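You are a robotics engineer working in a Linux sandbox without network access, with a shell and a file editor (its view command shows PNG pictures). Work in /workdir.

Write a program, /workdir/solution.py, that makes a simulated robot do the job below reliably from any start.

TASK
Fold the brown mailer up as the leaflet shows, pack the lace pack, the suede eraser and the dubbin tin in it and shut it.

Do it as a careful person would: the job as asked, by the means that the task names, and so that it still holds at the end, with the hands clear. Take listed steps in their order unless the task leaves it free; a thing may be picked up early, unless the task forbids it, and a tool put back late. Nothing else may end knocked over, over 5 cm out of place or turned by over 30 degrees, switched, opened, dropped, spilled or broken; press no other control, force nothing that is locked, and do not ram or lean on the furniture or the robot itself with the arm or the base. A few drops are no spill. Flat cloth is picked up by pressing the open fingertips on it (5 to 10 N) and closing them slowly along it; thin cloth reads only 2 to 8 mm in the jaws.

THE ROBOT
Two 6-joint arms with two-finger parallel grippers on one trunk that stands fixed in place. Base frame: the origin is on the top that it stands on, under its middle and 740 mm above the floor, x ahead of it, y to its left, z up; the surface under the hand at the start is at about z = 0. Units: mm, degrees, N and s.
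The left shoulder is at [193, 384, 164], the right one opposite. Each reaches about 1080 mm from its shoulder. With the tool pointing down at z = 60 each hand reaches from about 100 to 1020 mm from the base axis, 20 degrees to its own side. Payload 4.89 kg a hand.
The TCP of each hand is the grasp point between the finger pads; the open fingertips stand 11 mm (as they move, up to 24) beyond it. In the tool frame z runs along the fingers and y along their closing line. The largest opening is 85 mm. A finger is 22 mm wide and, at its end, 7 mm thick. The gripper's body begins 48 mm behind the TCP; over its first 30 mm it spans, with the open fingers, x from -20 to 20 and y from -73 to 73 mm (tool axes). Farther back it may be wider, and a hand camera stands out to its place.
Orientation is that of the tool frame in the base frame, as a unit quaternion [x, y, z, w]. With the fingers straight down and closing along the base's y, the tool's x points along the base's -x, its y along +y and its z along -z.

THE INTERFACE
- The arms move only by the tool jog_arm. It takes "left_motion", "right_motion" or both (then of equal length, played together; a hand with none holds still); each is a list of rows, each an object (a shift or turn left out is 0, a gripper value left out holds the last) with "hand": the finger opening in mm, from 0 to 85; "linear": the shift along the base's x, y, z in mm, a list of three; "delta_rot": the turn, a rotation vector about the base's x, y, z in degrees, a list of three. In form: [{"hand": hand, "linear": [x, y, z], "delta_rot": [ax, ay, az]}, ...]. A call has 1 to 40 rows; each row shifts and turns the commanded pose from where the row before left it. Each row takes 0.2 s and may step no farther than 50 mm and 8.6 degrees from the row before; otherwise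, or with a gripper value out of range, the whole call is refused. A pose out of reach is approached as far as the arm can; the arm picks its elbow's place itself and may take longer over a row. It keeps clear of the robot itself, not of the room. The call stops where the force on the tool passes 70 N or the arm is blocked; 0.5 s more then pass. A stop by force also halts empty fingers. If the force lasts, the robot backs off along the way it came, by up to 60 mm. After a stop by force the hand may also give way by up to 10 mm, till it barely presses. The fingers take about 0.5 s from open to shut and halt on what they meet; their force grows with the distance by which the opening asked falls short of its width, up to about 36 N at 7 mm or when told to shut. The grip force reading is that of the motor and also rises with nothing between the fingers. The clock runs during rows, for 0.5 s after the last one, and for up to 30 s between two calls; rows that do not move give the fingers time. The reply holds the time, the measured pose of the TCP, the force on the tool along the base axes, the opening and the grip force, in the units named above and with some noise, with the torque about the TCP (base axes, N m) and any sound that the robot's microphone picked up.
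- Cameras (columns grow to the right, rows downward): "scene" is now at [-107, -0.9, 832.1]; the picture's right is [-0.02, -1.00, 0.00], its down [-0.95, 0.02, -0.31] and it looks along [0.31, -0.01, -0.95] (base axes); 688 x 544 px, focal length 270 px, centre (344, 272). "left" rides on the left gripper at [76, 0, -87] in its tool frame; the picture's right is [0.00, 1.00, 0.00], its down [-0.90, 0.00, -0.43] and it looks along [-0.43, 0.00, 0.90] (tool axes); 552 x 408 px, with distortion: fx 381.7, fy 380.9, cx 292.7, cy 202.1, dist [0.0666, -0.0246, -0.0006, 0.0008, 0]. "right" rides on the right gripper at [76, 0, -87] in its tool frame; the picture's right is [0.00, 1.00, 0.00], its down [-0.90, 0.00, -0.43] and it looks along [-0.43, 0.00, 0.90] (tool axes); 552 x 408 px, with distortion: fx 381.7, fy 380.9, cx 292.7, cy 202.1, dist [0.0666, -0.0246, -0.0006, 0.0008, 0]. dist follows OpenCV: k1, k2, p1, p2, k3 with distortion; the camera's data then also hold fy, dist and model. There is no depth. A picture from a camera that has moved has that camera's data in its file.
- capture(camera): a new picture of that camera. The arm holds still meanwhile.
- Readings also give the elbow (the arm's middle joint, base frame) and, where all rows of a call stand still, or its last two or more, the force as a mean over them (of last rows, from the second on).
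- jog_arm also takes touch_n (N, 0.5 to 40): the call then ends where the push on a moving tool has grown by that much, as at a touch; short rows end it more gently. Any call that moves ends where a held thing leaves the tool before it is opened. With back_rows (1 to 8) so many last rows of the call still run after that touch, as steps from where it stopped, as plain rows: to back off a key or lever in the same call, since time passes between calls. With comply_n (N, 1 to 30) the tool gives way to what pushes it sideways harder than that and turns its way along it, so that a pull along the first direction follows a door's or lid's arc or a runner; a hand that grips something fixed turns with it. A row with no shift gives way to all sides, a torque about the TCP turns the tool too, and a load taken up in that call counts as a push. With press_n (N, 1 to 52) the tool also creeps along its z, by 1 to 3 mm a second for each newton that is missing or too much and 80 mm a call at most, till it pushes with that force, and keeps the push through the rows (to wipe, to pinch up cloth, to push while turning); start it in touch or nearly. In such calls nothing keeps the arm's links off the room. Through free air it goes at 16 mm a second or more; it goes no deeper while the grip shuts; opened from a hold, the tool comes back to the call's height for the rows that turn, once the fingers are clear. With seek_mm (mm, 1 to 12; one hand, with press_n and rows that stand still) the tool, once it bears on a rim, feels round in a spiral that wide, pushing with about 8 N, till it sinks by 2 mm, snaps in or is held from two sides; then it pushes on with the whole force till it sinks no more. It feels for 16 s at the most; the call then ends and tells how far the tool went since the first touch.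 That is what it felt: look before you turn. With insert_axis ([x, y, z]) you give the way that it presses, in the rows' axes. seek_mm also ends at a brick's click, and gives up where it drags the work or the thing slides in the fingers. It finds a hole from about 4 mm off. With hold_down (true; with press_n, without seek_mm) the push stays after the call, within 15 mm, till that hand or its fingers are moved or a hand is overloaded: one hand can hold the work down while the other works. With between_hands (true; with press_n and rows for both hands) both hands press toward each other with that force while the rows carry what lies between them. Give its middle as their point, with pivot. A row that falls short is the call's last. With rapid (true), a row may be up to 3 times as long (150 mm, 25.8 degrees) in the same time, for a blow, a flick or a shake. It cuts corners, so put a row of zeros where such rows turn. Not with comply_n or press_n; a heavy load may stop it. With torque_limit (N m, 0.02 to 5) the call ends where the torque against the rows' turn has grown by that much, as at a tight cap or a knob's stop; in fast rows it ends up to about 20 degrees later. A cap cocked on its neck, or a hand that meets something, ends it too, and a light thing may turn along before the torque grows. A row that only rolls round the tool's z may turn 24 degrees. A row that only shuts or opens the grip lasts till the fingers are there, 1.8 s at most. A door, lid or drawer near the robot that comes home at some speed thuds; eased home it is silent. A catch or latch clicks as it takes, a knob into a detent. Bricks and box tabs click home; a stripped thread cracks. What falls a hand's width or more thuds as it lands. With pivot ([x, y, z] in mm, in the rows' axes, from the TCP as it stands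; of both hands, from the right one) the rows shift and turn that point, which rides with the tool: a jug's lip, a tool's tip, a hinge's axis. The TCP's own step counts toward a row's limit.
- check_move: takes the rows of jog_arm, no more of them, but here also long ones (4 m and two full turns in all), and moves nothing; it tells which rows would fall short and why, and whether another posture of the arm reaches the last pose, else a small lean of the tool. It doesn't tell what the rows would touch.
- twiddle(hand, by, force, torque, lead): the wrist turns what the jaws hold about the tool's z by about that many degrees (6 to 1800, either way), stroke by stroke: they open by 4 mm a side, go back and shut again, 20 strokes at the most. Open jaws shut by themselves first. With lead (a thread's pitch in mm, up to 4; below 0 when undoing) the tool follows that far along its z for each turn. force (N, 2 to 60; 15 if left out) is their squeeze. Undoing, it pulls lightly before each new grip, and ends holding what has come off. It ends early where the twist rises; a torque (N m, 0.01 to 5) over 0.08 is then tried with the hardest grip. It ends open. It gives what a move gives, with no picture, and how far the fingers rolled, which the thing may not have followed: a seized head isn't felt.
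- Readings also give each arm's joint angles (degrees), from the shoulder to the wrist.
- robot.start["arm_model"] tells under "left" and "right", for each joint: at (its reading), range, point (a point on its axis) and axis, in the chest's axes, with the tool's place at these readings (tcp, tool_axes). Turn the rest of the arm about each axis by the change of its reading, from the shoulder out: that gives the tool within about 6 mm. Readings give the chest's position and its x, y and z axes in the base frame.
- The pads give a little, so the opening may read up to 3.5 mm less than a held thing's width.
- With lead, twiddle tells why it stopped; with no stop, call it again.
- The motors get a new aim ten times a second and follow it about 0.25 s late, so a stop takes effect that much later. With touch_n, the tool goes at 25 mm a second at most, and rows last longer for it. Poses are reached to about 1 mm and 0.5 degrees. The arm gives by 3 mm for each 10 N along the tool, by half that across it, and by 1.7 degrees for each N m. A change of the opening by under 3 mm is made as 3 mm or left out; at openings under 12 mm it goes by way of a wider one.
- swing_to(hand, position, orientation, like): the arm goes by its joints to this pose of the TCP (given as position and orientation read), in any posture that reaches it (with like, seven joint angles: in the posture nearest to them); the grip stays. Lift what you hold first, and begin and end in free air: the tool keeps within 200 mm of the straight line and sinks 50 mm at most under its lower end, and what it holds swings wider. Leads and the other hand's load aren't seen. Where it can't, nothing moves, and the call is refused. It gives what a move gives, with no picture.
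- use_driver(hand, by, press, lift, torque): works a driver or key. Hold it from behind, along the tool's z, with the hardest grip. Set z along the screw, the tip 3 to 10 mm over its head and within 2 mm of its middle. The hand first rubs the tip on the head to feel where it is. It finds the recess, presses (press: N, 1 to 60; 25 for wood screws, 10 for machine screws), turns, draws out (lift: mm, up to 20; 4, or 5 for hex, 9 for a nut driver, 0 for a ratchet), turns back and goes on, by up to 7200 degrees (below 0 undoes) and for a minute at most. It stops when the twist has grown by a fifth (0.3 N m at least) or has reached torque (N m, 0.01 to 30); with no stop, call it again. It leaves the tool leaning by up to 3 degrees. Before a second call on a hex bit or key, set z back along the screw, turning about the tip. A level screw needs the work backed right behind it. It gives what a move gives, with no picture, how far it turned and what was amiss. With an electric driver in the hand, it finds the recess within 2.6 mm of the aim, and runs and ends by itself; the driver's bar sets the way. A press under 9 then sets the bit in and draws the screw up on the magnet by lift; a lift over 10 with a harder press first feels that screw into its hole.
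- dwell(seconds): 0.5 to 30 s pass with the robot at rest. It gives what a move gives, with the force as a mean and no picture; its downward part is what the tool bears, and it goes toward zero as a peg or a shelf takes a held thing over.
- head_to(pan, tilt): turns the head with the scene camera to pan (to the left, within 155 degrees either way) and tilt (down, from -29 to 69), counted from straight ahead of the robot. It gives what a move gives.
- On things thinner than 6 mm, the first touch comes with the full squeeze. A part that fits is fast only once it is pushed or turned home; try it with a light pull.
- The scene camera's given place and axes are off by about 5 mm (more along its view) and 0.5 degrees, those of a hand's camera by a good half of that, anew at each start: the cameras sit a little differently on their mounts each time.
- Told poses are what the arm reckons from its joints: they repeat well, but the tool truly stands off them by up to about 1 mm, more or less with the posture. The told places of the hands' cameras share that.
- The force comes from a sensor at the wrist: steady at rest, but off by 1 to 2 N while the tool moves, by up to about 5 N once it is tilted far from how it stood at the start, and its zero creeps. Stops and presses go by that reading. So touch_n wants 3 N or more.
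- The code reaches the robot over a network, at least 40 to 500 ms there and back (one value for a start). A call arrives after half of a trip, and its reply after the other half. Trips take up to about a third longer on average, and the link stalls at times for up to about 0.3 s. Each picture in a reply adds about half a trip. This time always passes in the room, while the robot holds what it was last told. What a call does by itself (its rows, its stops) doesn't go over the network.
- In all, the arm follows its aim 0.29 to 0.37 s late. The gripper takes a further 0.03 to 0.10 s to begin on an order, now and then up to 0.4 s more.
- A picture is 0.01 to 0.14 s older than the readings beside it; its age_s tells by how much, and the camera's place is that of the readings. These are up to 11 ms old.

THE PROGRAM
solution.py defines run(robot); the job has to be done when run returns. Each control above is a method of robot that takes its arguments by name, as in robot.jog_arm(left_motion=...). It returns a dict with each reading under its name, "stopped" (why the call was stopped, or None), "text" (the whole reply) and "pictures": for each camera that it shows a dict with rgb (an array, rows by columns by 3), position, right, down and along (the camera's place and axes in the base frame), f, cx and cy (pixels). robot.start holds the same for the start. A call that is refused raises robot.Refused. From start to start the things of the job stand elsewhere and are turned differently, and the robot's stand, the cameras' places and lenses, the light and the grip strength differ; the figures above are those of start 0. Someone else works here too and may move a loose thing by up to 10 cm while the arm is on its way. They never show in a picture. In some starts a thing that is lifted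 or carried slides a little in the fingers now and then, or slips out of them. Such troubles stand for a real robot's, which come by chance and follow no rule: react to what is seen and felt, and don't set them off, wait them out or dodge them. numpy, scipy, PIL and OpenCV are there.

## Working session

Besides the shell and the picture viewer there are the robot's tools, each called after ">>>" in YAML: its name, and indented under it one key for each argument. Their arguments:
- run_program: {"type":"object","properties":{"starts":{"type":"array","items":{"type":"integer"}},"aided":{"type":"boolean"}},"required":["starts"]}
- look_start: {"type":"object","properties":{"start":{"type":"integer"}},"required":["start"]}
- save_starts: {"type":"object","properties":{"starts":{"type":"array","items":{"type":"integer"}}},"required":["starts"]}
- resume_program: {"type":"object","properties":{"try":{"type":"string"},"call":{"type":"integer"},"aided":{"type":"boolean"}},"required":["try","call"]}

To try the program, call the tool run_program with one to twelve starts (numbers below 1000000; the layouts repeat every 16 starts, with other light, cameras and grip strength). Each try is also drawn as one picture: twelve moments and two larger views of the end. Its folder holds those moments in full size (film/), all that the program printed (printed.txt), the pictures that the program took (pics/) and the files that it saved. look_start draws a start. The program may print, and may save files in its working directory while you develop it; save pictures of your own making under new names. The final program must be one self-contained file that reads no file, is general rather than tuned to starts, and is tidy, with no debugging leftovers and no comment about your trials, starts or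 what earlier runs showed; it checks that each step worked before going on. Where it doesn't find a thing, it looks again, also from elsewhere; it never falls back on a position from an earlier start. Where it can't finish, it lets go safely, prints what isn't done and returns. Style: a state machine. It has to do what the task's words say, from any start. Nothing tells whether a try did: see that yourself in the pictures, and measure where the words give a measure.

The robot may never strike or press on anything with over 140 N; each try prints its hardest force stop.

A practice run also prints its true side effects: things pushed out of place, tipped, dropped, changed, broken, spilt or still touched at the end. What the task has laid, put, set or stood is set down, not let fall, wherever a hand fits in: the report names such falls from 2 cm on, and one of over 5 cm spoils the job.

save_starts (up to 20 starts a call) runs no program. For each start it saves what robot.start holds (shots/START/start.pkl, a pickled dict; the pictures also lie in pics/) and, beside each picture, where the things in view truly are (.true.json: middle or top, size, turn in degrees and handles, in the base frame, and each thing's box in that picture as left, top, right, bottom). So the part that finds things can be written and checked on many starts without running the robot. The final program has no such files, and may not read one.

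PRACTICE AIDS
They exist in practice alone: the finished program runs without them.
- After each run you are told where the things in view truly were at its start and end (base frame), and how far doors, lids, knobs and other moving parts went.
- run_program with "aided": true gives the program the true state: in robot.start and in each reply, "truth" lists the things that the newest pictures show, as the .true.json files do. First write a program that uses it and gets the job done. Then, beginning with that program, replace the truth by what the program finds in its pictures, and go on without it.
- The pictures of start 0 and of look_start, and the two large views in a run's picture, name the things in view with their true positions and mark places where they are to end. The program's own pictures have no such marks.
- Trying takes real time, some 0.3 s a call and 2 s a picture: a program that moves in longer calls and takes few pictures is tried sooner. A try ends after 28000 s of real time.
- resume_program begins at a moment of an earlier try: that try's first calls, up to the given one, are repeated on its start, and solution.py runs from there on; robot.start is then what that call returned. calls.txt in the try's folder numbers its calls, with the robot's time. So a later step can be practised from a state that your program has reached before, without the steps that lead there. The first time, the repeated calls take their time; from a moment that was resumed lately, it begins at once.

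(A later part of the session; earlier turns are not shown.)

>>> run_program:
  starts: [224,225,226,227,228,229,230,231,232,233,234,235]

```text
start 224: the program ran to its end; ended at 1163 s after 456 calls; force stops 0; side effects: none; picture: runs/073_start224/film.png
truly, at the start (base frame, mm): brown mailer middle [152.0, -126.0, 2.0], turned -92.0 degrees; lace pack middle [188.0, 274.0, 12.0], turned -89.0 degrees; brown mailer inside top [156.0, -126.0, 3.0], turned -92.0 degrees; suede eraser middle [132.0, 271.0, 12.0], turned -84.0 degrees; mailer leaflet middle [542.0, -4.0, 133.0], turned -85.0 degrees; brown mailer left lid wing middle [332.0, -29.0, 2.0], turned to 0.0 degrees (shut 90.0, open 0.0); brown mailer tuck flap middle [412.0, -137.0, 2.0], turned to -0.0 degrees (shut 90.0, open 0.0); brown mailer lid middle [329.0, -133.0, 2.0], turned to -0.0 degrees (shut 90.0, open 0.0); brown mailer left back ear middle [244.0, -22.0, 2.0], turned to 0.0 degrees (shut 90.0, open 0.0); brown mailer back wall middle [241.0, -129.0, 2.0], turned to -0.0 degrees (shut 90.0, open 0.0); orange t-shirt middle [351.0, 300.0, 30.0], its own corners (two of the hem, then the upper outer ends) [[274.0, 321.0, 2.0], [340.0, 271.0, 4.0], [339.0, 214.0, 1.0], [296.0, 389.0, 1.0]], the middle of its top edge [450.0, 275.0, 9.0], 18% lying open; brown mailer right lid wing middle [323.0, -238.0, 2.0], turned to 0.0 degrees (shut 90.0, open 0.0); brown mailer left wall top middle [159.0, 41.0, 2.0], turned to 0.0 degrees (shut 90.0, open 0.0); brown mailer left outer wall middle [158.0, 0.0, 2.0], turned to -0.0 degrees (shut 90.0, open 0.0); brown mailer left inner wall middle [161.0, 81.0, 2.0], turned to 0.0 degrees (shut 90.0, open 0.0); door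 middle [664.0, 950.0, 259.0], turned to 0.0 degrees (shut 0.0, open 100.0)
truly, at the end (base frame, mm): orange t-shirt middle [351.0, 300.0, 30.0], its own corners (two of the hem, then the upper outer ends) [[274.0, 321.0, 2.0], [340.0, 271.0, 4.0], [339.0, 214.0, 1.0], [296.0, 389.0, 1.0]], the middle of its top edge [450.0, 275.0, 9.0], 18% lying open; brown mailer left wall top middle [305.0, 69.0, 76.0], turned to 93.8 degrees (shut 90.0, open 0.0); brown mailer left outer wall middle [305.0, 72.0, 39.0], turned to 89.7 degrees (shut 90.0, open 0.0); brown mailer left inner wall middle [306.0, 65.0, 39.0], turned to 85.7 degrees (shut 90.0, open 0.0); yellow t-shirt middle [317.0, -507.0, 30.0], its own corners (two of the hem, then the upper outer ends) [[283.0, -579.0, 2.0], [343.0, -523.0, 4.0], [399.0, -533.0, 1.0], [220.0, -545.0, 1.0]], the middle of its top edge [359.0, -414.0, 9.0], 18% lying open; brown mailer right wall top middle [332.0, -100.0, 76.0], turned to 91.2 degrees (shut 90.0, open 0.0); brown mailer lid middle [319.0, -15.0, 74.0], turned to 91.5 degrees (shut 90.0, open 0.0); brown mailer right outer wall middle [333.0, -103.0, 39.0], turned to 89.6 degrees (shut 90.0, open 0.0); brown mailer right lid wing middle [334.0, -91.0, 47.0], turned to 89.7 degrees (shut 90.0, open 0.0); brown mailer back wall middle [369.0, -8.0, 39.0], turned to 91.0 degrees (shut 90.0, open 0.0); mailer leaflet middle [542.0, -4.0, 133.0], turned -85.0 degrees; goods tray middle [120.0, 271.0, 6.0], turned -87.0 degrees; brown mailer tuck flap middle [271.0, -23.0, 38.0], turned to 88.2 degrees (shut 90.0, open 0.0); brown mailer front wall middle [268.0, -24.0, 39.0], turned to 89.3 degrees (shut 90.0, open 0.0); folded blue t-shirt middle [571.0, -503.0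, 31.0], turned -89.0 degrees; folded teal t-shirt middle [579.0, -498.0, 10.0], turned -91.0 degrees
truly, parts that move: brown mailer left lid wing turns from 90 (shut) to 0 (open) degrees: 0 at the start, 0 to 172 on the way, 89.9 at the end; brown mailer tuck flap turns from 90 (shut) to 0 (open) degrees: -0 at the start, -0.9 to 118.4 on the way, 88.2 at the end; brown mailer lid turns from 90 (shut) to 0 (open) degrees: -0 at the start, -15.3 to 91.5 on the way, 91.5 at the end; brown mailer left back ear turns from 90 (shut) to 0 (open) degrees: 0 at the start, -32.6 to 90 on the way, 89.5 at the end; brown mailer back wall turns from 90 (shut) to 0 (open) degrees: -0 at the start, -0 to 150.2 on the way, 91 at the end; brown mailer right lid wing turns from 90 (shut) to 0 (open) degrees: 0 at the start, 0 to 172 on the way, 89.7 at the end; brown mailer left wall top turns from 90 (shut) to 0 (open) degrees: 0 at the start, -0.1 to 99.2 on the way, 93.8 at the end; brown mailer left outer wall turns from 90 (shut) to 0 (open) degrees: -0 at the start, -0.2 to 90.3 on the way, 89.7 at the end

start 225: the program ran to its end; ended at 601 s after 234 calls; force stops 0; side effects: none; picture: runs/073_start225/film.png
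truly, at the start (base frame, mm): brown mailer middle [160.0, -94.0, 2.0], turned -93.0 degrees; lace pack middle [190.0, 260.0, 12.0], turned -84.0 degrees; brown mailer inside top [164.0, -95.0, 3.0], turned -93.0 degrees; suede eraser middle [135.0, 253.0, 12.0], turned -79.0 degrees; mailer leaflet middle [609.0, -25.0, 133.0], turned -91.0 degrees; brown mailer left lid wing middle [342.0, -1.0, 2.0], turned to 0.0 degrees (shut 90.0, open 0.0); brown mailer tuck flap middle [420.0, -110.0, 2.0], turned to -0.0 degrees (shut 90.0, open 0.0); brown mailer lid middle [337.0, -105.0, 2.0], turned to -0.0 degrees (shut 90.0, open 0.0); brown mailer left back ear middle [254.0, 8.0, 2.0], turned to 0.0 degrees (shut 90.0, open 0.0); orange t-shirt middle [351.0, 300.0, 30.0], its own corners (two of the hem, then the upper outer ends) [[274.0, 321.0, 2.0], [340.0, 271.0, 4.0], [339.0, 214.0, 1.0], [296.0, 389.0, 1.0]], the middle of its top edge [450.0, 275.0, 9.0], 18% lying open; brown mailer back wall middle [249.0, -100.0, 2.0], turned to -0.0 degrees (shut 90.0, open 0.0); brown mailer right lid wing middle [329.0, -209.0, 2.0], turned to 0.0 degrees (shut 90.0, open 0.0); brown mailer left wall top middle [171.0, 72.0, 2.0], turned to 0.0 degrees (shut 90.0, open 0.0); brown mailer left outer wall middle [168.0, 31.0, 2.0], turned to -0.0 degrees (shut 90.0, open 0.0); brown mailer left inner wall middle [173.0, 112.0, 2.0], turned to 0.0 degrees (shut 90.0, open 0.0); brown mailer right back ear middle [241.0, -207.0, 2.0], turned to 0.0 degrees (shut 90.0, open 0.0)
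truly, at the end (base frame, mm): brown mailer middle [295.0, -85.0, 2.0], turned -93.0 degrees; brown mailer inside top [299.0, -85.0, 3.0], turned -93.0 degrees; suede eraser middle [135.0, 253.0, 12.0], turned -79.0 degrees; brown mailer right lid wing middle [343.0, -191.0, 122.0], turned to 20.7 degrees (shut 90.0, open 0.0); orange t-shirt middle [351.0, 300.0, 30.0], its own corners (two of the hem, then the upper outer ends) [[274.0, 321.0, 2.0], [340.0, 271.0, 4.0], [339.0, 214.0, 1.0], [296.0, 389.0, 1.0]], the middle of its top edge [450.0, 275.0, 9.0], 18% lying open; brown mailer right back ear middle [330.0, -184.0, 41.0], turned to 57.7 degrees (shut 90.0, open 0.0); brown mailer lid middle [358.0, -89.0, 124.0], turned to 19.6 degrees (shut 90.0, open 0.0); brown mailer right inner wall middle [284.0, -292.0, 2.0], turned to 0.2 degrees (shut 90.0, open 0.0); yellow t-shirt middle [317.0, -507.0, 30.0], its own corners (two of the hem, then the upper outer ends) [[283.0, -579.0, 2.0], [343.0, -523.0, 4.0], [399.0, -533.0, 1.0], [220.0, -545.0, 1.0]], the middle of its top edge [359.0, -414.0, 9.0], 18% lying open; brown mailer right wall top middle [286.0, -252.0, 2.0], turned to 0.2 degrees (shut 90.0, open 0.0); brown mailer right front ear middle [260.0, -168.0, 39.0], turned to 90.0 degrees (shut 90.0, open 0.0); brown mailer right outer wall middle [288.0, -211.0, 2.0], turned to 0.1 degrees (shut 90.0, open 0.0); brown mailer left back ear middle [340.0, 7.0, 41.0], turned to 64.2 degrees (shut 90.0, open 0.0); brown mailer left front ear middle [269.0, 1.0, 39.0], turned to 89.7 degrees (shut 90.0, open 0.0); brown mailer left outer wall middle [302.0, 41.0, 2.0], turned to 0.3 degrees (shut 90.0, open 0.0); brown mailer back wall middle [355.0,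 -88.0, 38.0], turned to 76.9 degrees (shut 90.0, open 0.0)
truly, parts that move: brown mailer left lid wing turns from 90 (shut) to 0 (open) degrees: 0 at the start, 0 to 21.9 on the way, 21.8 at the end; brown mailer tuck flap turns from 90 (shut) to 0 (open) degrees: -0 at the start, -8.1 to 1.4 on the way, -1.1 at the end; brown mailer lid turns from 90 (shut) to 0 (open) degrees: -0 at the start, -0 to 42.1 on the way, 19.6 at the end; brown mailer left back ear turns from 90 (shut) to 0 (open) degrees: 0 at the start, -31.2 to 64.2 on the way, 64.2 at the end; brown mailer back wall turns from 90 (shut) to 0 (open) degrees: -0 at the start, -0 to 149.9 on the way, 76.9 at the end; brown mailer right lid wing turns from 90 (shut) to 0 (open) degrees: 0 at the start, 0 to 20.8 on the way, 20.7 at the end; brown mailer left wall top turns from 90 (shut) to 0 (open) degrees: 0 at the start, 0 to 2.2 on the way, 0.6 at the end; brown mailer left outer wall turns from 90 (shut) to 0 (open) degrees: -0 at the start, -0.2 to 1.3 on the way, 0.3 at the end
Stopping: 3 tries to fold the left ears in were not enough.
Not done: fold the left ears in, start the left wall, lock the left wall, tuck the right back ear in, start the right wall, set the right wall within reach, lock the right wall, set the box ready, pack the lace pack, pack the suede eraser, pack the dubbin tin, set the box ready, fold the left wing, fold the right wing, fold the tuck flap, tuck the lid in, press the lid home.

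start 226: the program ran to its end; ended at 1227 s after 468 calls; force stops 0; side effects: none; picture: runs/073_start226/film.png
truly, at the start (base frame, mm): brown mailer middle [153.0, -85.0, 2.0], turned -69.0 degrees; lace pack middle [188.0, 237.0, 12.0], turned -96.0 degrees; brown mailer inside top [157.0, -83.0, 3.0], turned -69.0 degrees; suede eraser middle [132.0, 241.0, 12.0], turned -91.0 degrees; dubbin tin middle [65.0, 246.0, 13.0], turned -94.0 degrees; mailer leaflet middle [582.0, -55.0, 133.0], turned -81.0 degrees; brown mailer tuck flap middle [396.0, 8.0, 2.0], turned to -0.0 degrees (shut 90.0, open 0.0); brown mailer lid middle [318.0, -22.0, 2.0], turned to -0.0 degrees (shut 90.0, open 0.0); brown mailer left lid wing middle [280.0, 75.0, 2.0], turned to 0.0 degrees (shut 90.0, open 0.0); orange t-shirt middle [351.0, 300.0, 30.0], its own corners (two of the hem, then the upper outer ends) [[274.0, 321.0, 2.0], [340.0, 271.0, 4.0], [339.0, 214.0, 1.0], [296.0, 389.0, 1.0]], the middle of its top edge [450.0, 275.0, 9.0], 18% lying open; brown mailer right lid wing middle [354.0, -120.0, 2.0], turned to 0.0 degrees (shut 90.0, open 0.0); brown mailer back wall middle [236.0, -53.0, 2.0], turned to -0.0 degrees (shut 90.0, open 0.0); brown mailer left back ear middle [197.0, 47.0, 2.0], turned to 0.0 degrees (shut 90.0, open 0.0); brown mailer right back ear middle [273.0, -154.0, 2.0], turned to 0.0 degrees (shut 90.0, open 0.0); brown mailer left outer wall middle [108.0, 33.0, 2.0], turned to -0.0 degrees (shut 90.0, open 0.0); brown mailer left wall top middle [94.0, 71.0, 2.0], turned to 0.0 degrees (shut 90.0, open 0.0)
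truly, at the end (base frame, mm): orange t-shirt middle [351.0, 300.0, 30.0], its own corners (two of the hem, then the upper outer ends) [[274.0, 321.0, 2.0], [340.0, 271.0, 4.0], [339.0, 214.0, 1.0], [296.0, 389.0, 1.0]], the middle of its top edge [450.0, 275.0, 9.0], 18% lying open; brown mailer left wall top middle [310.0, 67.0, 77.0], turned to 90.7 degrees (shut 90.0, open 0.0); brown mailer left outer wall middle [309.0, 71.0, 39.0], turned to 89.6 degrees (shut 90.0, open 0.0); brown mailer left inner wall middle [310.0, 64.0, 40.0], turned to 88.8 degrees (shut 90.0, open 0.0); yellow t-shirt middle [317.0, -507.0, 30.0], its own corners (two of the hem, then the upper outer ends) [[283.0, -579.0, 2.0], [343.0, -523.0, 4.0], [399.0, -533.0, 1.0], [220.0, -545.0, 1.0]], the middle of its top edge [359.0, -414.0, 9.0], 18% lying open; brown mailer right wall top middle [333.0, -102.0, 76.0], turned to 93.1 degrees (shut 90.0, open 0.0); brown mailer lid middle [322.0, -17.0, 74.0], turned to 91.5 degrees (shut 90.0, open 0.0); brown mailer right outer wall middle [333.0, -105.0, 39.0], turned to 89.7 degrees (shut 90.0, open 0.0); brown mailer right lid wing middle [334.0, -93.0, 47.0], turned to 89.8 degrees (shut 90.0, open 0.0); brown mailer back wall middle [372.0, -10.0, 39.0], turned to 91.0 degrees (shut 90.0, open 0.0); goods tray middle [121.0, 244.0, 6.0], turned -93.0 degrees; brown mailer tuck flap middle [273.0, -24.0, 38.0], turned to 88.2 degrees (shut 90.0, open 0.0); brown mailer front wall middle [270.0, -24.0, 39.0], turned to 89.3 degrees (shut 90.0, open 0.0); folded blue t-shirt middle [571.0, -503.0, 31.0], turned -89.0 degrees; folded teal t-shirt middle [579.0, -498.0, 10.0], turned -91.0 degrees; mailer leaflet middle [582.0, -55.0, 133.0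], turned -81.0 degrees
truly, parts that move: brown mailer tuck flap turns from 90 (shut) to 0 (open) degrees: -0 at the start, -0.2 to 119.3 on the way, 88.2 at the end; brown mailer lid turns from 90 (shut) to 0 (open) degrees: -0 at the start, -16.8 to 91.5 on the way, 91.5 at the end; brown mailer left lid wing turns from 90 (shut) to 0 (open) degrees: 0 at the start, 0 to 172 on the way, 90.2 at the end; brown mailer right lid wing turns from 90 (shut) to 0 (open) degrees: 0 at the start, 0 to 172 on the way, 89.8 at the end; brown mailer back wall turns from 90 (shut) to 0 (open) degrees: -0 at the start, -0 to 150.1 on the way, 91 at the end; brown mailer left back ear turns from 90 (shut) to 0 (open) degrees: 0 at the start, -32.7 to 89.9 on the way, 89.5 at the end; brown mailer right back ear turns from 90 (shut) to 0 (open) degrees: 0 at the start, -32.7 to 161.7 on the way, 89.5 at the end; brown mailer left outer wall turns from 90 (shut) to 0 (open) degrees: -0 at the start, -0.2 to 90.3 on the way, 89.6 at the end

start 227: the program ran to its end; ended at 1140 s after 471 calls; force stops 0; side effects: none; picture: runs/073_start227/film.png
truly, at the start (base frame, mm): brown mailer middle [162.0, -84.0, 2.0], turned -58.0 degrees; lace pack middle [153.0, 246.0, 12.0], turned -101.0 degrees; brown mailer inside top [165.0, -82.0, 3.0], turned -58.0 degrees; suede eraser middle [98.0, 255.0, 12.0], turned -96.0 degrees; dubbin tin middle [31.0, 265.0, 13.0], turned -99.0 degrees; door lever middle [664.0, 661.0, 281.0], turned to -0.0 degrees (shut 0.0, open 40.0); mailer leaflet middle [558.0, -74.0, 133.0], turned -95.0 degrees; brown mailer tuck flap middle [383.0, 52.0, 2.0], turned to -0.0 degrees (shut 90.0, open 0.0); brown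 mailer right lid wing middle [366.0, -81.0, 2.0], turned to 0.0 degrees (shut 90.0, open 0.0); brown mailer lid middle [312.0, 8.0, 2.0], turned to -0.0 degrees (shut 90.0, open 0.0); brown mailer left lid wing middle [256.0, 97.0, 2.0], turned to 0.0 degrees (shut 90.0, open 0.0); brown mailer right back ear middle [293.0, -130.0, 2.0], turned to 0.0 degrees (shut 90.0, open 0.0); brown mailer back wall middle [238.0, -37.0, 2.0], turned to -0.0 degrees (shut 90.0, open 0.0); door middle [664.0, 950.0, 259.0], turned to 0.0 degrees (shut 0.0, open 100.0); orange t-shirt middle [351.0, 300.0, 30.0], its own corners (two of the hem, then the upper outer ends) [[274.0, 321.0, 2.0], [340.0, 271.0, 4.0], [339.0, 214.0, 1.0], [296.0, 389.0, 1.0]], the middle of its top edge [450.0, 275.0, 9.0], 18% lying open; brown mailer left back ear middle [180.0, 54.0, 2.0], turned to 0.0 degrees (shut 90.0, open 0.0)
truly, at the end (base frame, mm): orange t-shirt middle [351.0, 300.0, 30.0], its own corners (two of the hem, then the upper outer ends) [[274.0, 321.0, 2.0], [340.0, 271.0, 4.0], [339.0, 214.0, 1.0], [296.0, 389.0, 1.0]], the middle of its top edge [450.0, 275.0, 9.0], 18% lying open; brown mailer left wall top middle [310.0, 62.0, 77.0], turned to 88.4 degrees (shut 90.0, open 0.0); brown mailer left outer wall middle [309.0, 65.0, 39.0], turned to 89.6 degrees (shut 90.0, open 0.0); yellow t-shirt middle [317.0, -507.0, 30.0], its own corners (two of the hem, then the upper outer ends) [[283.0, -579.0, 2.0], [343.0, -523.0, 4.0], [399.0, -533.0, 1.0], [220.0, -545.0, 1.0]], the middle of its top edge [359.0, -414.0, 9.0], 18% lying open; brown mailer left inner wall middle [310.0, 58.0, 40.0], turned to 91.0 degrees (shut 90.0, open 0.0); brown mailer right wall top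 middle [330.0, -107.0, 76.0], turned to 94.0 degrees (shut 90.0, open 0.0); brown mailer lid middle [320.0, -23.0, 74.0], turned to 91.5 degrees (shut 90.0, open 0.0); brown mailer right outer wall middle [331.0, -111.0, 39.0], turned to 89.7 degrees (shut 90.0, open 0.0); brown mailer right lid wing middle [332.0, -99.0, 47.0], turned to 89.2 degrees (shut 90.0, open 0.0); brown mailer tuck flap middle [271.0, -29.0, 38.0], turned to 88.2 degrees (shut 90.0, open 0.0); brown mailer front wall middle [268.0, -29.0, 39.0], turned to 89.3 degrees (shut 90.0, open 0.0); folded blue t-shirt middle [571.0, -503.0, 31.0], turned -89.0 degrees; mailer leaflet middle [558.0, -74.0, 133.0], turned -95.0 degrees; goods tray middle [86.0, 257.0, 6.0], turned -99.0 degrees; folded teal t-shirt middle [579.0, -498.0, 10.0], turned -91.0 degrees
truly, parts that move: door lever turns from 0 (shut) to 40 (open) degrees: -0 at the start, -0 to -0 on the way, -0 at the end; brown mailer tuck flap turns from 90 (shut) to 0 (open) degrees: -0 at the start, -0.6 to 120.1 on the way, 88.2 at the end; brown mailer right lid wing turns from 90 (shut) to 0 (open) degrees: 0 at the start, 0 to 172 on the way, 89.2 at the end; brown mailer lid turns from 90 (shut) to 0 (open) degrees: -0 at the start, -16.8 to 91.5 on the way, 91.5 at the end; brown mailer left lid wing turns from 90 (shut) to 0 (open) degrees: 0 at the start, 0 to 172 on the way, 89.2 at the end; brown mailer right back ear turns from 90 (shut) to 0 (open) degrees: 0 at the start, -29.5 to 162.9 on the way, 89.5 at the end; brown mailer back wall turns from 90 (shut) to 0 (open) degrees: -0 at the start, -0 to 149.7 on the way, 91 at the end; door turns from 0 (shut) to 100 (open) degrees: 0 at the start, 0 to 0 on the way, 0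 at the end

start 228: the program ran to its end; ended at 1141 s after 453 calls; force stops 0; side effects: none; picture: runs/073_start228/film.png
truly, at the start (base frame, mm): brown mailer middle [137.0, -126.0, 2.0], turned -79.0 degrees; lace pack middle [193.0, 256.0, 12.0], turned -91.0 degrees; brown mailer inside top [141.0, -126.0, 3.0], turned -79.0 degrees; suede eraser middle [137.0, 255.0, 12.0], turned -86.0 degrees; dubbin tin middle [69.0, 255.0, 13.0], turned -89.0 degrees; door lever middle [664.0, 661.0, 281.0], turned to -0.0 degrees (shut 0.0, open 40.0); mailer leaflet middle [600.0, -42.0, 133.0], turned -95.0 degrees; brown mailer tuck flap middle [392.0, -76.0, 2.0], turned to -0.0 degrees (shut 90.0, open 0.0); brown mailer left lid wing middle [289.0, 10.0, 2.0], turned to 0.0 degrees (shut 90.0, open 0.0); brown mailer lid middle [310.0, -92.0, 2.0], turned to -0.0 degrees (shut 90.0, open 0.0); orange t-shirt middle [351.0, 300.0, 30.0], its own corners (two of the hem, then the upper outer ends) [[274.0, 321.0, 2.0], [340.0, 271.0, 4.0], [339.0, 214.0, 1.0], [296.0, 389.0, 1.0]], the middle of its top edge [450.0, 275.0, 9.0], 18% lying open; brown mailer left back ear middle [202.0, -4.0, 2.0], turned to 0.0 degrees (shut 90.0, open 0.0); brown mailer right lid wing middle [329.0, -195.0, 2.0], turned to 0.0 degrees (shut 90.0, open 0.0); brown mailer back wall middle [224.0, -109.0, 2.0], turned to -0.0 degrees (shut 90.0, open 0.0); brown mailer right back ear middle [244.0, -215.0, 2.0], turned to 0.0 degrees (shut 90.0, open 0.0); door middle [664.0, 950.0, 259.0], turned to 0.0 degrees (shut 0.0, open 100.0)
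truly, at the end (base frame, mm): orange t-shirt middle [351.0, 300.0, 30.0], its own corners (two of the hem, then the upper outer ends) [[274.0, 321.0, 2.0], [340.0, 271.0, 4.0], [339.0, 214.0, 1.0], [296.0, 389.0, 1.0]], the middle of its top edge [450.0, 275.0, 9.0], 18% lying open; brown mailer left wall top middle [304.0, 64.0, 77.0], turned to 88.7 degrees (shut 90.0, open 0.0); brown mailer left outer wall middle [304.0, 67.0, 39.0], turned to 89.6 degrees (shut 90.0, open 0.0); brown mailer left inner wall middle [305.0, 60.0, 40.0], turned to 90.7 degrees (shut 90.0, open 0.0); yellow t-shirt middle [317.0, -507.0, 30.0], its own corners (two of the hem, then the upper outer ends) [[283.0, -579.0, 2.0], [343.0, -523.0, 4.0], [399.0, -533.0, 1.0], [220.0, -545.0, 1.0]], the middle of its top edge [359.0, -414.0, 9.0], 18% lying open; brown mailer right wall top middle [324.0, -105.0, 77.0], turned to 90.2 degrees (shut 90.0, open 0.0); brown mailer lid middle [315.0, -20.0, 74.0], turned to 91.5 degrees (shut 90.0, open 0.0); brown mailer right outer wall middle [325.0, -108.0, 39.0], turned to 89.6 degrees (shut 90.0, open 0.0); brown mailer right lid wing middle [326.0, -97.0, 47.0], turned to 89.2 degrees (shut 90.0, open 0.0); brown mailer right inner wall middle [324.0, -101.0, 40.0], turned to 89.3 degrees (shut 90.0, open 0.0); goods tray middle [125.0, 255.0, 6.0], turned -89.0 degrees; brown mailer tuck flap middle [266.0, -26.0, 38.0], turned to 88.2 degrees (shut 90.0, open 0.0); brown mailer front wall middle [263.0, -27.0, 39.0], turned to 89.3 degrees (shut 90.0, open 0.0); folded blue t-shirt middle [571.0, -503.0, 31.0], turned -89.0 degrees; folded teal t-shirt middle [579.0, -498.0, 10.0], turned -91.0 degrees; mailer leaflet middle [600.0, -42.0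, 133.0], turned -95.0 degrees
truly, parts that move: door lever turns from 0 (shut) to 40 (open) degrees: -0 at the start, -0 to -0 on the way, -0 at the end; brown mailer tuck flap turns from 90 (shut) to 0 (open) degrees: -0 at the start, -1.2 to 117.7 on the way, 88.2 at the end; brown mailer left lid wing turns from 90 (shut) to 0 (open) degrees: 0 at the start, 0 to 172 on the way, 89.5 at the end; brown mailer lid turns from 90 (shut) to 0 (open) degrees: -0 at the start, -15.5 to 91.5 on the way, 91.5 at the end; brown mailer left back ear turns from 90 (shut) to 0 (open) degrees: 0 at the start, -31.3 to 90 on the way, 89.5 at the end; brown mailer right lid wing turns from 90 (shut) to 0 (open) degrees: 0 at the start, 0 to 170.6 on the way, 89.2 at the end; brown mailer back wall turns from 90 (shut) to 0 (open) degrees: -0 at the start, -0 to 150 on the way, 91 at the end; brown mailer right back ear turns from 90 (shut) to 0 (open) degrees: 0 at the start, -31.3 to 165 on the way, 89.5 at the end

start 229: the program ran to its end; ended at 1115 s after 466 calls; force stops 0; side effects: none; picture: runs/073_start229/film.png
truly, at the start (base frame, mm): brown mailer middle [149.0, -125.0, 2.0], turned -92.0 degrees; lace pack middle [188.0, 252.0, 12.0], turned -84.0 degrees; brown mailer inside top [153.0, -125.0, 3.0], turned -92.0 degrees; suede eraser middle [132.0, 243.0, 12.0], turned -79.0 degrees; dubbin tin middle [65.0, 233.0, 13.0], turned -82.0 degrees; mailer leaflet middle [586.0, -92.0, 133.0], turned -86.0 degrees; orange t-shirt middle [351.0, 300.0, 30.0], its own corners (two of the hem, then the upper outer ends) [[274.0, 321.0, 2.0], [340.0, 271.0, 4.0], [339.0, 214.0, 1.0], [296.0, 389.0, 1.0]], the middle of its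 top edge [450.0, 275.0, 9.0], 18% lying open; brown mailer tuck flap middle [409.0, -132.0, 2.0], turned to -0.0 degrees (shut 90.0, open 0.0); brown mailer left lid wing middle [327.0, -25.0, 2.0], turned to 0.0 degrees (shut 90.0, open 0.0); brown mailer lid middle [325.0, -130.0, 2.0], turned to -0.0 degrees (shut 90.0, open 0.0); brown mailer right lid wing middle [321.0, -234.0, 2.0], turned to 0.0 degrees (shut 90.0, open 0.0); brown mailer left back ear middle [240.0, -19.0, 2.0], turned to 0.0 degrees (shut 90.0, open 0.0); brown mailer back wall middle [238.0, -127.0, 2.0], turned to -0.0 degrees (shut 90.0, open 0.0)
truly, at the end (base frame, mm): orange t-shirt middle [351.0, 300.0, 30.0], its own corners (two of the hem, then the upper outer ends) [[274.0, 321.0, 2.0], [340.0, 271.0, 4.0], [339.0, 214.0, 1.0], [296.0, 389.0, 1.0]], the middle of its top edge [450.0, 275.0, 9.0], 18% lying open; brown mailer left wall top middle [308.0, 64.0, 77.0], turned to 89.3 degrees (shut 90.0, open 0.0); brown mailer left outer wall middle [308.0, 68.0, 39.0], turned to 89.6 degrees (shut 90.0, open 0.0); brown mailer left inner wall middle [309.0, 61.0, 40.0], turned to 90.1 degrees (shut 90.0, open 0.0); yellow t-shirt middle [317.0, -507.0, 30.0], its own corners (two of the hem, then the upper outer ends) [[283.0, -579.0, 2.0], [344.0, -522.0, 4.0], [400.0, -533.0, 1.0], [220.0, -545.0, 1.0]], the middle of its top edge [359.0, -414.0, 9.0], 18% lying open; brown mailer right wall top middle [332.0, -104.0, 76.0], turned to 93.3 degrees (shut 90.0, open 0.0); brown mailer lid middle [320.0, -20.0, 74.0], turned to 91.5 degrees (shut 90.0, open 0.0); brown mailer right outer wall middle [332.0, -108.0, 39.0], turned to 89.7 degrees (shut 90.0, open 0.0); brown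 mailer right lid wing middle [333.0, -96.0, 47.0], turned to 89.2 degrees (shut 90.0, open 0.0); brown mailer right inner wall middle [331.0, -101.0, 40.0], turned to 86.2 degrees (shut 90.0, open 0.0); brown mailer back wall middle [370.0, -13.0, 39.0], turned to 91.0 degrees (shut 90.0, open 0.0); goods tray middle [121.0, 242.0, 6.0], turned -82.0 degrees; brown mailer tuck flap middle [272.0, -27.0, 38.0], turned to 88.2 degrees (shut 90.0, open 0.0); brown mailer front wall middle [269.0, -27.0, 39.0], turned to 89.3 degrees (shut 90.0, open 0.0); folded blue t-shirt middle [571.0, -503.0, 31.0], turned -89.0 degrees; mailer leaflet middle [586.0, -92.0, 133.0], turned -86.0 degrees
truly, parts that move: brown mailer tuck flap turns from 90 (shut) to 0 (open) degrees: -0 at the start, -0.5 to 118.5 on the way, 88.2 at the end; brown mailer left lid wing turns from 90 (shut) to 0 (open) degrees: 0 at the start, 0 to 172 on the way, 89.4 at the end; brown mailer lid turns from 90 (shut) to 0 (open) degrees: -0 at the start, -16.1 to 91.5 on the way, 91.5 at the end; brown mailer right lid wing turns from 90 (shut) to 0 (open) degrees: 0 at the start, 0 to 172 on the way, 89.2 at the end; brown mailer left back ear turns from 90 (shut) to 0 (open) degrees: 0 at the start, -30.7 to 90 on the way, 89.5 at the end; brown mailer back wall turns from 90 (shut) to 0 (open) degrees: -0 at the start, -0 to 149.9 on the way, 91 at the end; brown mailer left outer wall turns from 90 (shut) to 0 (open) degrees: -0 at the start, -0.2 to 90.3 on the way, 89.6 at the end; brown mailer left wall top turns from 90 (shut) to 0 (open) degrees: 0 at the start, 0 to 98.9 on the way, 89.3 at the end

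start 230: the program ran to its end; ended at 1184 s after 494 calls; force stops 0; side effects: none; picture: runs/073_start230/film.png
truly, at the start (base frame, mm): brown mailer middle [167.0, -70.0, 2.0], turned -126.0 degrees; lace pack middle [173.0, 254.0, 12.0], turned -86.0 degrees; brown mailer inside top [171.0, -73.0, 3.0], turned -126.0 degrees; suede eraser middle [117.0, 248.0, 12.0], turned -81.0 degrees; dubbin tin middle [50.0, 241.0, 13.0], turned -84.0 degrees; door lever middle [664.0, 661.0, 281.0], turned to -0.0 degrees (shut 0.0, open 40.0); mailer leaflet middle [570.0, -106.0, 133.0], turned -105.0 degrees; brown mailer left lid wing middle [371.0, -87.0, 2.0], turned to 0.0 degrees (shut 90.0, open 0.0); brown mailer left back ear middle [301.0, -34.0, 2.0], turned to 0.0 degrees (shut 90.0, open 0.0); brown mailer left inner wall middle [288.0, 98.0, 2.0], turned to 0.0 degrees (shut 90.0, open 0.0); brown mailer left wall top middle [264.0, 65.0, 2.0], turned to 0.0 degrees (shut 90.0, open 0.0); brown mailer left outer wall middle [241.0, 32.0, 2.0], turned to -0.0 degrees (shut 90.0, open 0.0); brown mailer lid middle [311.0, -173.0, 2.0], turned to -0.0 degrees (shut 90.0, open 0.0); orange t-shirt middle [351.0, 300.0, 30.0], its own corners (two of the hem, then the upper outer ends) [[274.0, 321.0, 2.0], [340.0, 271.0, 4.0], [339.0, 214.0, 1.0], [296.0, 389.0, 1.0]], the middle of its top edge [450.0, 275.0, 9.0], 18% lying open; brown mailer tuck flap middle [379.0, -222.0, 2.0], turned to -0.0 degrees (shut 90.0, open 0.0); brown mailer back wall middle [240.0, -122.0, 2.0], turned to -0.0 degrees (shut 90.0, open 0.0)
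truly, at the end (base frame, mm): orange t-shirt middle [351.0, 300.0, 30.0], its own corners (two of the hem, then the upper outer ends) [[274.0, 321.0, 2.0], [340.0, 271.0, 4.0], [339.0, 214.0, 1.0], [296.0, 389.0, 1.0]], the middle of its top edge [450.0, 275.0, 9.0], 18% lying open; brown mailer left wall top middle [309.0, 64.0, 76.0], turned to 91.6 degrees (shut 90.0, open 0.0); brown mailer left outer wall middle [309.0, 68.0, 39.0], turned to 89.6 degrees (shut 90.0, open 0.0); brown mailer left inner wall middle [310.0, 61.0, 40.0], turned to 87.9 degrees (shut 90.0, open 0.0); yellow t-shirt middle [317.0, -507.0, 30.0], its own corners (two of the hem, then the upper outer ends) [[283.0, -579.0, 2.0], [343.0, -523.0, 4.0], [399.0, -533.0, 1.0], [220.0, -545.0, 1.0]], the middle of its top edge [359.0, -414.0, 9.0], 18% lying open; brown mailer right wall top middle [330.0, -105.0, 77.0], turned to 89.9 degrees (shut 90.0, open 0.0); brown mailer lid middle [320.0, -20.0, 74.0], turned to 91.5 degrees (shut 90.0, open 0.0); brown mailer right outer wall middle [331.0, -108.0, 39.0], turned to 89.6 degrees (shut 90.0, open 0.0); brown mailer right lid wing middle [332.0, -97.0, 47.0], turned to 89.2 degrees (shut 90.0, open 0.0); brown mailer right inner wall middle [330.0, -101.0, 40.0], turned to 89.5 degrees (shut 90.0, open 0.0); brown mailer back wall middle [370.0, -14.0, 39.0], turned to 91.0 degrees (shut 90.0, open 0.0); brown mailer tuck flap middle [271.0, -26.0, 38.0], turned to 88.2 degrees (shut 90.0, open 0.0); brown mailer front wall middle [268.0, -26.0, 39.0], turned to 89.3 degrees (shut 90.0, open 0.0); mailer leaflet middle [570.0, -106.0, 133.0], turned -105.0 degrees; goods tray middle [105.0, 247.0, 6.0], turned -84.0 degrees; folded blue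 t-shirt middle [571.0, -503.0, 31.0], turned -89.0 degrees
truly, parts that move: door lever turns from 0 (shut) to 40 (open) degrees: -0 at the start, -0 to -0 on the way, -0 at the end; brown mailer left lid wing turns from 90 (shut) to 0 (open) degrees: 0 at the start, 0 to 172 on the way, 89.2 at the end; brown mailer left back ear turns from 90 (shut) to 0 (open) degrees: 0 at the start, -30.2 to 90 on the way, 89.5 at the end; brown mailer left inner wall turns from 90 (shut) to 0 (open) degrees: 0 at the start, -0.1 to 108.3 on the way, 87.9 at the end; brown mailer left wall top turns from 90 (shut) to 0 (open) degrees: 0 at the start, 0 to 98.7 on the way, 91.6 at the end; brown mailer left outer wall turns from 90 (shut) to 0 (open) degrees: -0 at the start, -0.2 to 90.3 on the way, 89.6 at the end; brown mailer lid turns from 90 (shut) to 0 (open) degrees: -0 at the start, -16.9 to 91.5 on the way, 91.5 at the end; brown mailer tuck flap turns from 90 (shut) to 0 (open) degrees: -0 at the start, -1 to 119.6 on the way, 88.2 at the end

start 231: the program ran to its end; ended at 1174 s after 459 calls; force stops 1, the hardest at 70 N; side effects: none; picture: runs/073_start231/film.png
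truly, at the start (base frame, mm): brown mailer middle [109.0, -130.0, 2.0], turned -95.0 degrees; lace pack middle [161.0, 284.0, 12.0], turned -90.0 degrees; suede eraser middle [105.0, 282.0, 12.0], turned -85.0 degrees; dubbin tin middle [37.0, 280.0, 13.0], turned -88.0 degrees; brown mailer left lid wing middle [292.0, -41.0, 2.0], turned to 0.0 degrees (shut 90.0, open 0.0); mailer leaflet middle [600.0, -126.0, 133.0], turned -92.0 degrees; brown mailer left back ear middle [205.0, -30.0, 2.0], turned to 0.0 degrees (shut 90.0, open 0.0); orange t-shirt middle [351.0, 300.0, 30.0], its own corners (two of the hem, then the upper outer ends) [[274.0, 321.0, 2.0], [340.0, 271.0, 4.0], [339.0, 214.0, 1.0], [296.0, 389.0, 1.0]], the middle of its top edge [450.0, 275.0, 9.0], 18% lying open; brown mailer tuck flap middle [368.0, -152.0, 2.0], turned to -0.0 degrees (shut 90.0, open 0.0); brown mailer lid middle [285.0, -145.0, 2.0], turned to -0.0 degrees (shut 90.0, open 0.0); door lever middle [664.0, 661.0, 281.0], turned to -0.0 degrees (shut 0.0, open 40.0); brown mailer left inner wall middle [127.0, 76.0, 2.0], turned to 0.0 degrees (shut 90.0, open 0.0); brown mailer left wall top middle [123.0, 36.0, 2.0], turned to 0.0 degrees (shut 90.0, open 0.0); door middle [664.0, 950.0, 259.0], turned to 0.0 degrees (shut 0.0, open 100.0); brown mailer left outer wall middle [120.0, -4.0, 2.0], turned to -0.0 degrees (shut 90.0, open 0.0)
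truly, at the end (base frame, mm): orange t-shirt middle [351.0, 300.0, 30.0], its own corners (two of the hem, then the upper outer ends) [[274.0, 321.0, 2.0], [340.0, 271.0, 4.0], [339.0, 214.0, 1.0], [296.0, 389.0, 1.0]], the middle of its top edge [450.0, 275.0, 9.0], 18% lying open; yellow t-shirt middle [317.0, -507.0, 30.0], its own corners (two of the hem, then the upper outer ends) [[283.0, -579.0, 2.0], [343.0, -523.0, 4.0], [399.0, -533.0, 1.0], [220.0, -545.0, 1.0]], the middle of its top edge [359.0, -414.0, 9.0], 18% lying open; brown mailer right wall top middle [330.0, -106.0, 77.0], turned to 88.8 degrees (shut 90.0, open 0.0); brown mailer lid middle [319.0, -21.0, 74.0], turned to 91.5 degrees (shut 90.0, open 0.0); brown mailer right outer wall middle [330.0, -109.0, 39.0], turned to 89.6 degrees (shut 90.0, open 0.0); brown mailer right lid wing middle [331.0, -98.0, 47.0], turned to 89.5 degrees (shut 90.0, open 0.0); brown mailer tuck flap middle [271.0, -27.0, 38.0], turned to 88.2 degrees (shut 90.0, open 0.0); brown mailer front wall middle [268.0, -28.0, 39.0], turned to 89.3 degrees (shut 90.0, open 0.0); folded blue t-shirt middle [571.0, -503.0, 31.0], turned -89.0 degrees; mailer leaflet middle [600.0, -126.0, 133.0], turned -92.0 degrees; goods tray middle [93.0, 282.0, 6.0], turned -88.0 degrees; folded teal t-shirt middle [579.0, -498.0, 10.0], turned -91.0 degrees
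truly, parts that move: brown mailer left lid wing turns from 90 (shut) to 0 (open) degrees: 0 at the start, 0 to 171.9 on the way, 89.3 at the end; brown mailer left back ear turns from 90 (shut) to 0 (open) degrees: 0 at the start, -31.3 to 90 on the way, 89.5 at the end; brown mailer tuck flap turns from 90 (shut) to 0 (open) degrees: -0 at the start, -2.6 to 120.5 on the way, 88.2 at the end; brown mailer lid turns from 90 (shut) to 0 (open) degrees: -0 at the start, -16.1 to 91.5 on the way, 91.5 at the end; door lever turns from 0 (shut) to 40 (open) degrees: -0 at the start, -0 to -0 on the way, -0 at the end; brown mailer left inner wall turns from 90 (shut) to 0 (open) degrees: 0 at the start, -0.3 to 109 on the way, 89.1 at the end; brown mailer left wall top turns from 90 (shut) to 0 (open) degrees: 0 at the start, -0.3 to 99.2 on the way, 90.4 at the end; door turns from 0 (shut) to 100 (open) degrees: 0 at the start, 0 to 0 on the way, 0 at the end
Trying to lift the lid off the table: a move stopped in row 11 (right hand): the force on the tool passed its limit at 70 N (the readings are from after the stop); the commanded pose is now the measured one.

start 232: the program ran to its end; ended at 1290 s after 472 calls; force stops 0; side effects: none; picture: runs/073_start232/film.png
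truly, at the start (base frame, mm): brown mailer middle [174.0, -50.0, 2.0], turned -82.0 degrees; lace pack middle [148.0, 282.0, 12.0], turned -91.0 degrees; brown mailer inside top [177.0, -50.0, 3.0], turned -82.0 degrees; suede eraser middle [92.0, 280.0, 12.0], turned -86.0 degrees; dubbin tin middle [24.0, 279.0, 13.0], turned -89.0 degrees; door lever middle [664.0, 661.0, 281.0], turned to -0.0 degrees (shut 0.0, open 40.0); mailer leaflet middle [603.0, -7.0, 133.0], turned -97.0 degrees; brown mailer tuck flap middle [431.0, -14.0, 2.0], turned to -0.0 degrees (shut 90.0, open 0.0); brown mailer left lid wing middle [333.0, 78.0, 2.0], turned to 0.0 degrees (shut 90.0, open 0.0); brown mailer lid middle [348.0, -26.0, 2.0], turned to -0.0 degrees (shut 90.0, open 0.0); orange t-shirt middle [351.0, 300.0, 30.0], its own corners (two of the hem, then the upper outer ends) [[274.0, 321.0, 2.0], [340.0, 271.0, 4.0], [339.0, 214.0, 1.0], [296.0, 389.0, 1.0]], the middle of its top edge [450.0, 275.0, 9.0], 18% lying open; brown mailer left back ear middle [245.0, 69.0, 2.0], turned to 0.0 degrees (shut 90.0, open 0.0); brown mailer back wall middle [262.0, -38.0, 2.0], turned to -0.0 degrees (shut 90.0, open 0.0); brown mailer right lid wing middle [362.0, -130.0, 2.0], turned to 0.0 degrees (shut 90.0, open 0.0); door middle [664.0, 950.0, 259.0], turned to 0.0 degrees (shut 0.0, open 100.0); brown mailer right back ear middle [275.0, -145.0, 2.0], turned to 0.0 degrees (shut 90.0, open 0.0)
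truly, at the end (base frame, mm): orange t-shirt middle [351.0, 300.0, 30.0], its own corners (two of the hem, then the upper outer ends) [[274.0, 321.0, 2.0], [340.0, 271.0, 4.0], [339.0, 214.0, 1.0], [296.0, 389.0, 1.0]], the middle of its top edge [450.0, 275.0, 9.0], 18% lying open; brown mailer left wall top middle [311.0, 64.0, 77.0], turned to 90.2 degrees (shut 90.0, open 0.0); brown mailer left outer wall middle [310.0, 67.0, 39.0], turned to 89.6 degrees (shut 90.0, open 0.0); brown mailer left inner wall middle [311.0, 60.0, 40.0], turned to 89.3 degrees (shut 90.0, open 0.0); yellow t-shirt middle [317.0, -507.0, 30.0], its own corners (two of the hem, then the upper outer ends) [[283.0, -579.0, 2.0], [343.0, -523.0, 4.0], [399.0, -533.0, 1.0], [220.0, -545.0, 1.0]], the middle of its top edge [359.0, -414.0, 9.0], 18% lying open; brown mailer right wall top middle [332.0, -105.0, 77.0], turned to 89.7 degrees (shut 90.0, open 0.0); brown mailer lid middle [322.0, -21.0, 74.0], turned to 91.5 degrees (shut 90.0, open 0.0); brown mailer right outer wall middle [333.0, -108.0, 39.0], turned to 89.6 degrees (shut 90.0, open 0.0); brown mailer right lid wing middle [334.0, -96.0, 47.0], turned to 90.4 degrees (shut 90.0, open 0.0); brown mailer right inner wall middle [332.0, -101.0, 40.0], turned to 89.8 degrees (shut 90.0, open 0.0); brown mailer back wall middle [372.0, -14.0, 39.0], turned to 91.0 degrees (shut 90.0, open 0.0); brown mailer tuck flap middle [273.0, -27.0, 38.0], turned to 88.2 degrees (shut 90.0, open 0.0); brown mailer front wall middle [270.0, -27.0, 39.0], turned to 89.3 degrees (shut 90.0, open 0.0); folded blue t-shirt middle [571.0, -503.0, 31.0], turned -89.0 degrees; folded teal t-shirt middle [579.0, -498.0, 10.0], turned -91.0 degrees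; goods tray middle [79.0, 280.0, 6.0], turned -89.0 degrees
truly, parts that move: door lever turns from 0 (shut) to 40 (open) degrees: -0 at the start, -0 to -0 on the way, -0 at the end; brown mailer tuck flap turns from 90 (shut) to 0 (open) degrees: -0 at the start, -0.7 to 120.4 on the way, 88.2 at the end; brown mailer left lid wing turns from 90 (shut) to 0 (open) degrees: 0 at the start, 0 to 172 on the way, 90.7 at the end; brown mailer lid turns from 90 (shut) to 0 (open) degrees: -0 at the start, -16 to 91.5 on the way, 91.5 at the end; brown mailer left back ear turns from 90 (shut) to 0 (open) degrees: 0 at the start, -33.9 to 89.9 on the way, 89.5 at the end; brown mailer back wall turns from 90 (shut) to 0 (open) degrees: -0 at the start, -0 to 150.3 on the way, 91 at the end; brown mailer right lid wing turns from 90 (shut) to 0 (open) degrees: 0 at the start, 0 to 172 on the way, 90.4 at the end; door turns from 0 (shut) to 100 (open) degrees: 0 at the start, 0 to 0 on the way, 0 at the end

start 233: the program ran to its end; ended at 1263 s after 502 calls; force stops 0; side effects: none; picture: runs/073_start233/film.png
truly, at the start (base frame, mm): brown mailer middle [150.0, -106.0, 2.0], turned -107.0 degrees; lace pack middle [159.0, 259.0, 12.0], turned -78.0 degrees; brown mailer inside top [154.0, -107.0, 3.0], turned -107.0 degrees; suede eraser middle [105.0, 246.0, 12.0], turned -73.0 degrees; dubbin tin middle [39.0, 229.0, 13.0], turned -76.0 degrees; mailer leaflet middle [566.0, 18.0, 133.0], turned -85.0 degrees; brown mailer left lid wing middle [348.0, -55.0, 2.0], turned to 0.0 degrees (shut 90.0, open 0.0); brown mailer tuck flap middle [400.0, -180.0, 2.0], turned to -0.0 degrees (shut 90.0, open 0.0); brown mailer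 left back ear middle [265.0, -27.0, 2.0], turned to 0.0 degrees (shut 90.0, open 0.0); brown mailer lid middle [319.0, -156.0, 2.0], turned to -0.0 degrees (shut 90.0, open 0.0); orange t-shirt middle [351.0, 300.0, 30.0], its own corners (two of the hem, then the upper outer ends) [[274.0, 321.0, 2.0], [340.0, 271.0, 4.0], [339.0, 214.0, 1.0], [296.0, 389.0, 1.0]], the middle of its top edge [450.0, 275.0, 9.0], 18% lying open; brown mailer back wall middle [236.0, -131.0, 2.0], turned to -0.0 degrees (shut 90.0, open 0.0); brown mailer left inner wall middle [209.0, 93.0, 2.0], turned to 0.0 degrees (shut 90.0, open 0.0); brown mailer left wall top middle [198.0, 54.0, 2.0], turned to 0.0 degrees (shut 90.0, open 0.0); brown mailer left outer wall middle [186.0, 15.0, 2.0], turned to -0.0 degrees (shut 90.0, open 0.0); brown mailer right lid wing middle [288.0, -256.0, 2.0], turned to 0.0 degrees (shut 90.0, open 0.0)
truly, at the end (base frame, mm): orange t-shirt middle [351.0, 300.0, 30.0], its own corners (two of the hem, then the upper outer ends) [[274.0, 321.0, 2.0], [340.0, 271.0, 4.0], [339.0, 214.0, 1.0], [296.0, 389.0, 1.0]], the middle of its top edge [450.0, 275.0, 9.0], 18% lying open; brown mailer left wall top middle [310.0, 66.0, 76.0], turned to 93.9 degrees (shut 90.0, open 0.0); brown mailer left outer wall middle [309.0, 69.0, 39.0], turned to 89.7 degrees (shut 90.0, open 0.0); brown mailer left inner wall middle [310.0, 62.0, 39.0], turned to 85.5 degrees (shut 90.0, open 0.0); yellow t-shirt middle [317.0, -507.0, 30.0], its own corners (two of the hem, then the upper outer ends) [[283.0, -579.0, 2.0], [343.0, -523.0, 4.0], [399.0, -533.0, 1.0], [220.0, -545.0, 1.0]], the middle of its top edge [359.0, -414.0, 9.0], 18% lying open; brown mailer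 right wall top middle [332.0, -103.0, 76.0], turned to 93.9 degrees (shut 90.0, open 0.0); brown mailer lid middle [321.0, -19.0, 74.0], turned to 91.5 degrees (shut 90.0, open 0.0); brown mailer right outer wall middle [333.0, -106.0, 39.0], turned to 89.7 degrees (shut 90.0, open 0.0); brown mailer right lid wing middle [334.0, -95.0, 47.0], turned to 89.2 degrees (shut 90.0, open 0.0); brown mailer right inner wall middle [332.0, -99.0, 39.0], turned to 85.5 degrees (shut 90.0, open 0.0); brown mailer back wall middle [371.0, -12.0, 39.0], turned to 91.0 degrees (shut 90.0, open 0.0); mailer leaflet middle [566.0, 18.0, 133.0], turned -85.0 degrees; brown mailer tuck flap middle [273.0, -25.0, 38.0], turned to 88.2 degrees (shut 90.0, open 0.0); brown mailer front wall middle [270.0, -26.0, 39.0], turned to 89.3 degrees (shut 90.0, open 0.0); folded blue t-shirt middle [571.0, -503.0, 31.0], turned -89.0 degrees; goods tray middle [93.0, 243.0, 6.0], turned -76.0 degrees
truly, parts that move: brown mailer left lid wing turns from 90 (shut) to 0 (open) degrees: 0 at the start, 0 to 172 on the way, 89.6 at the end; brown mailer tuck flap turns from 90 (shut) to 0 (open) degrees: -0 at the start, -1.1 to 120.9 on the way, 88.2 at the end; brown mailer left back ear turns from 90 (shut) to 0 (open) degrees: 0 at the start, -29.2 to 89.8 on the way, 89.5 at the end; brown mailer lid turns from 90 (shut) to 0 (open) degrees: -0 at the start, -15.9 to 91.5 on the way, 91.5 at the end; brown mailer back wall turns from 90 (shut) to 0 (open) degrees: -0 at the start, -0 to 149.5 on the way, 91 at the end; brown mailer left inner wall turns from 90 (shut) to 0 (open) degrees: 0 at the start, 0 to 109.7 on the way, 85.5 at the end; brown mailer left wall top turns from 90 (shut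) to 0 (open) degrees: 0 at the start, 0 to 99.3 on the way, 93.9 at the end; brown mailer left outer wall turns from 90 (shut) to 0 (open) degrees: -0 at the start, -0.2 to 90.3 on the way, 89.7 at the end
Trying to tuck the right back ear in: a move stopped in row 16 (right hand): the force on the tool changed by as much as was asked; the commanded pose now lies on the row's line, as far along as the tool got.

start 234: the program ran to its end; ended at 1269 s after 493 calls; force stops 0; side effects: none; picture: runs/073_start234/film.png
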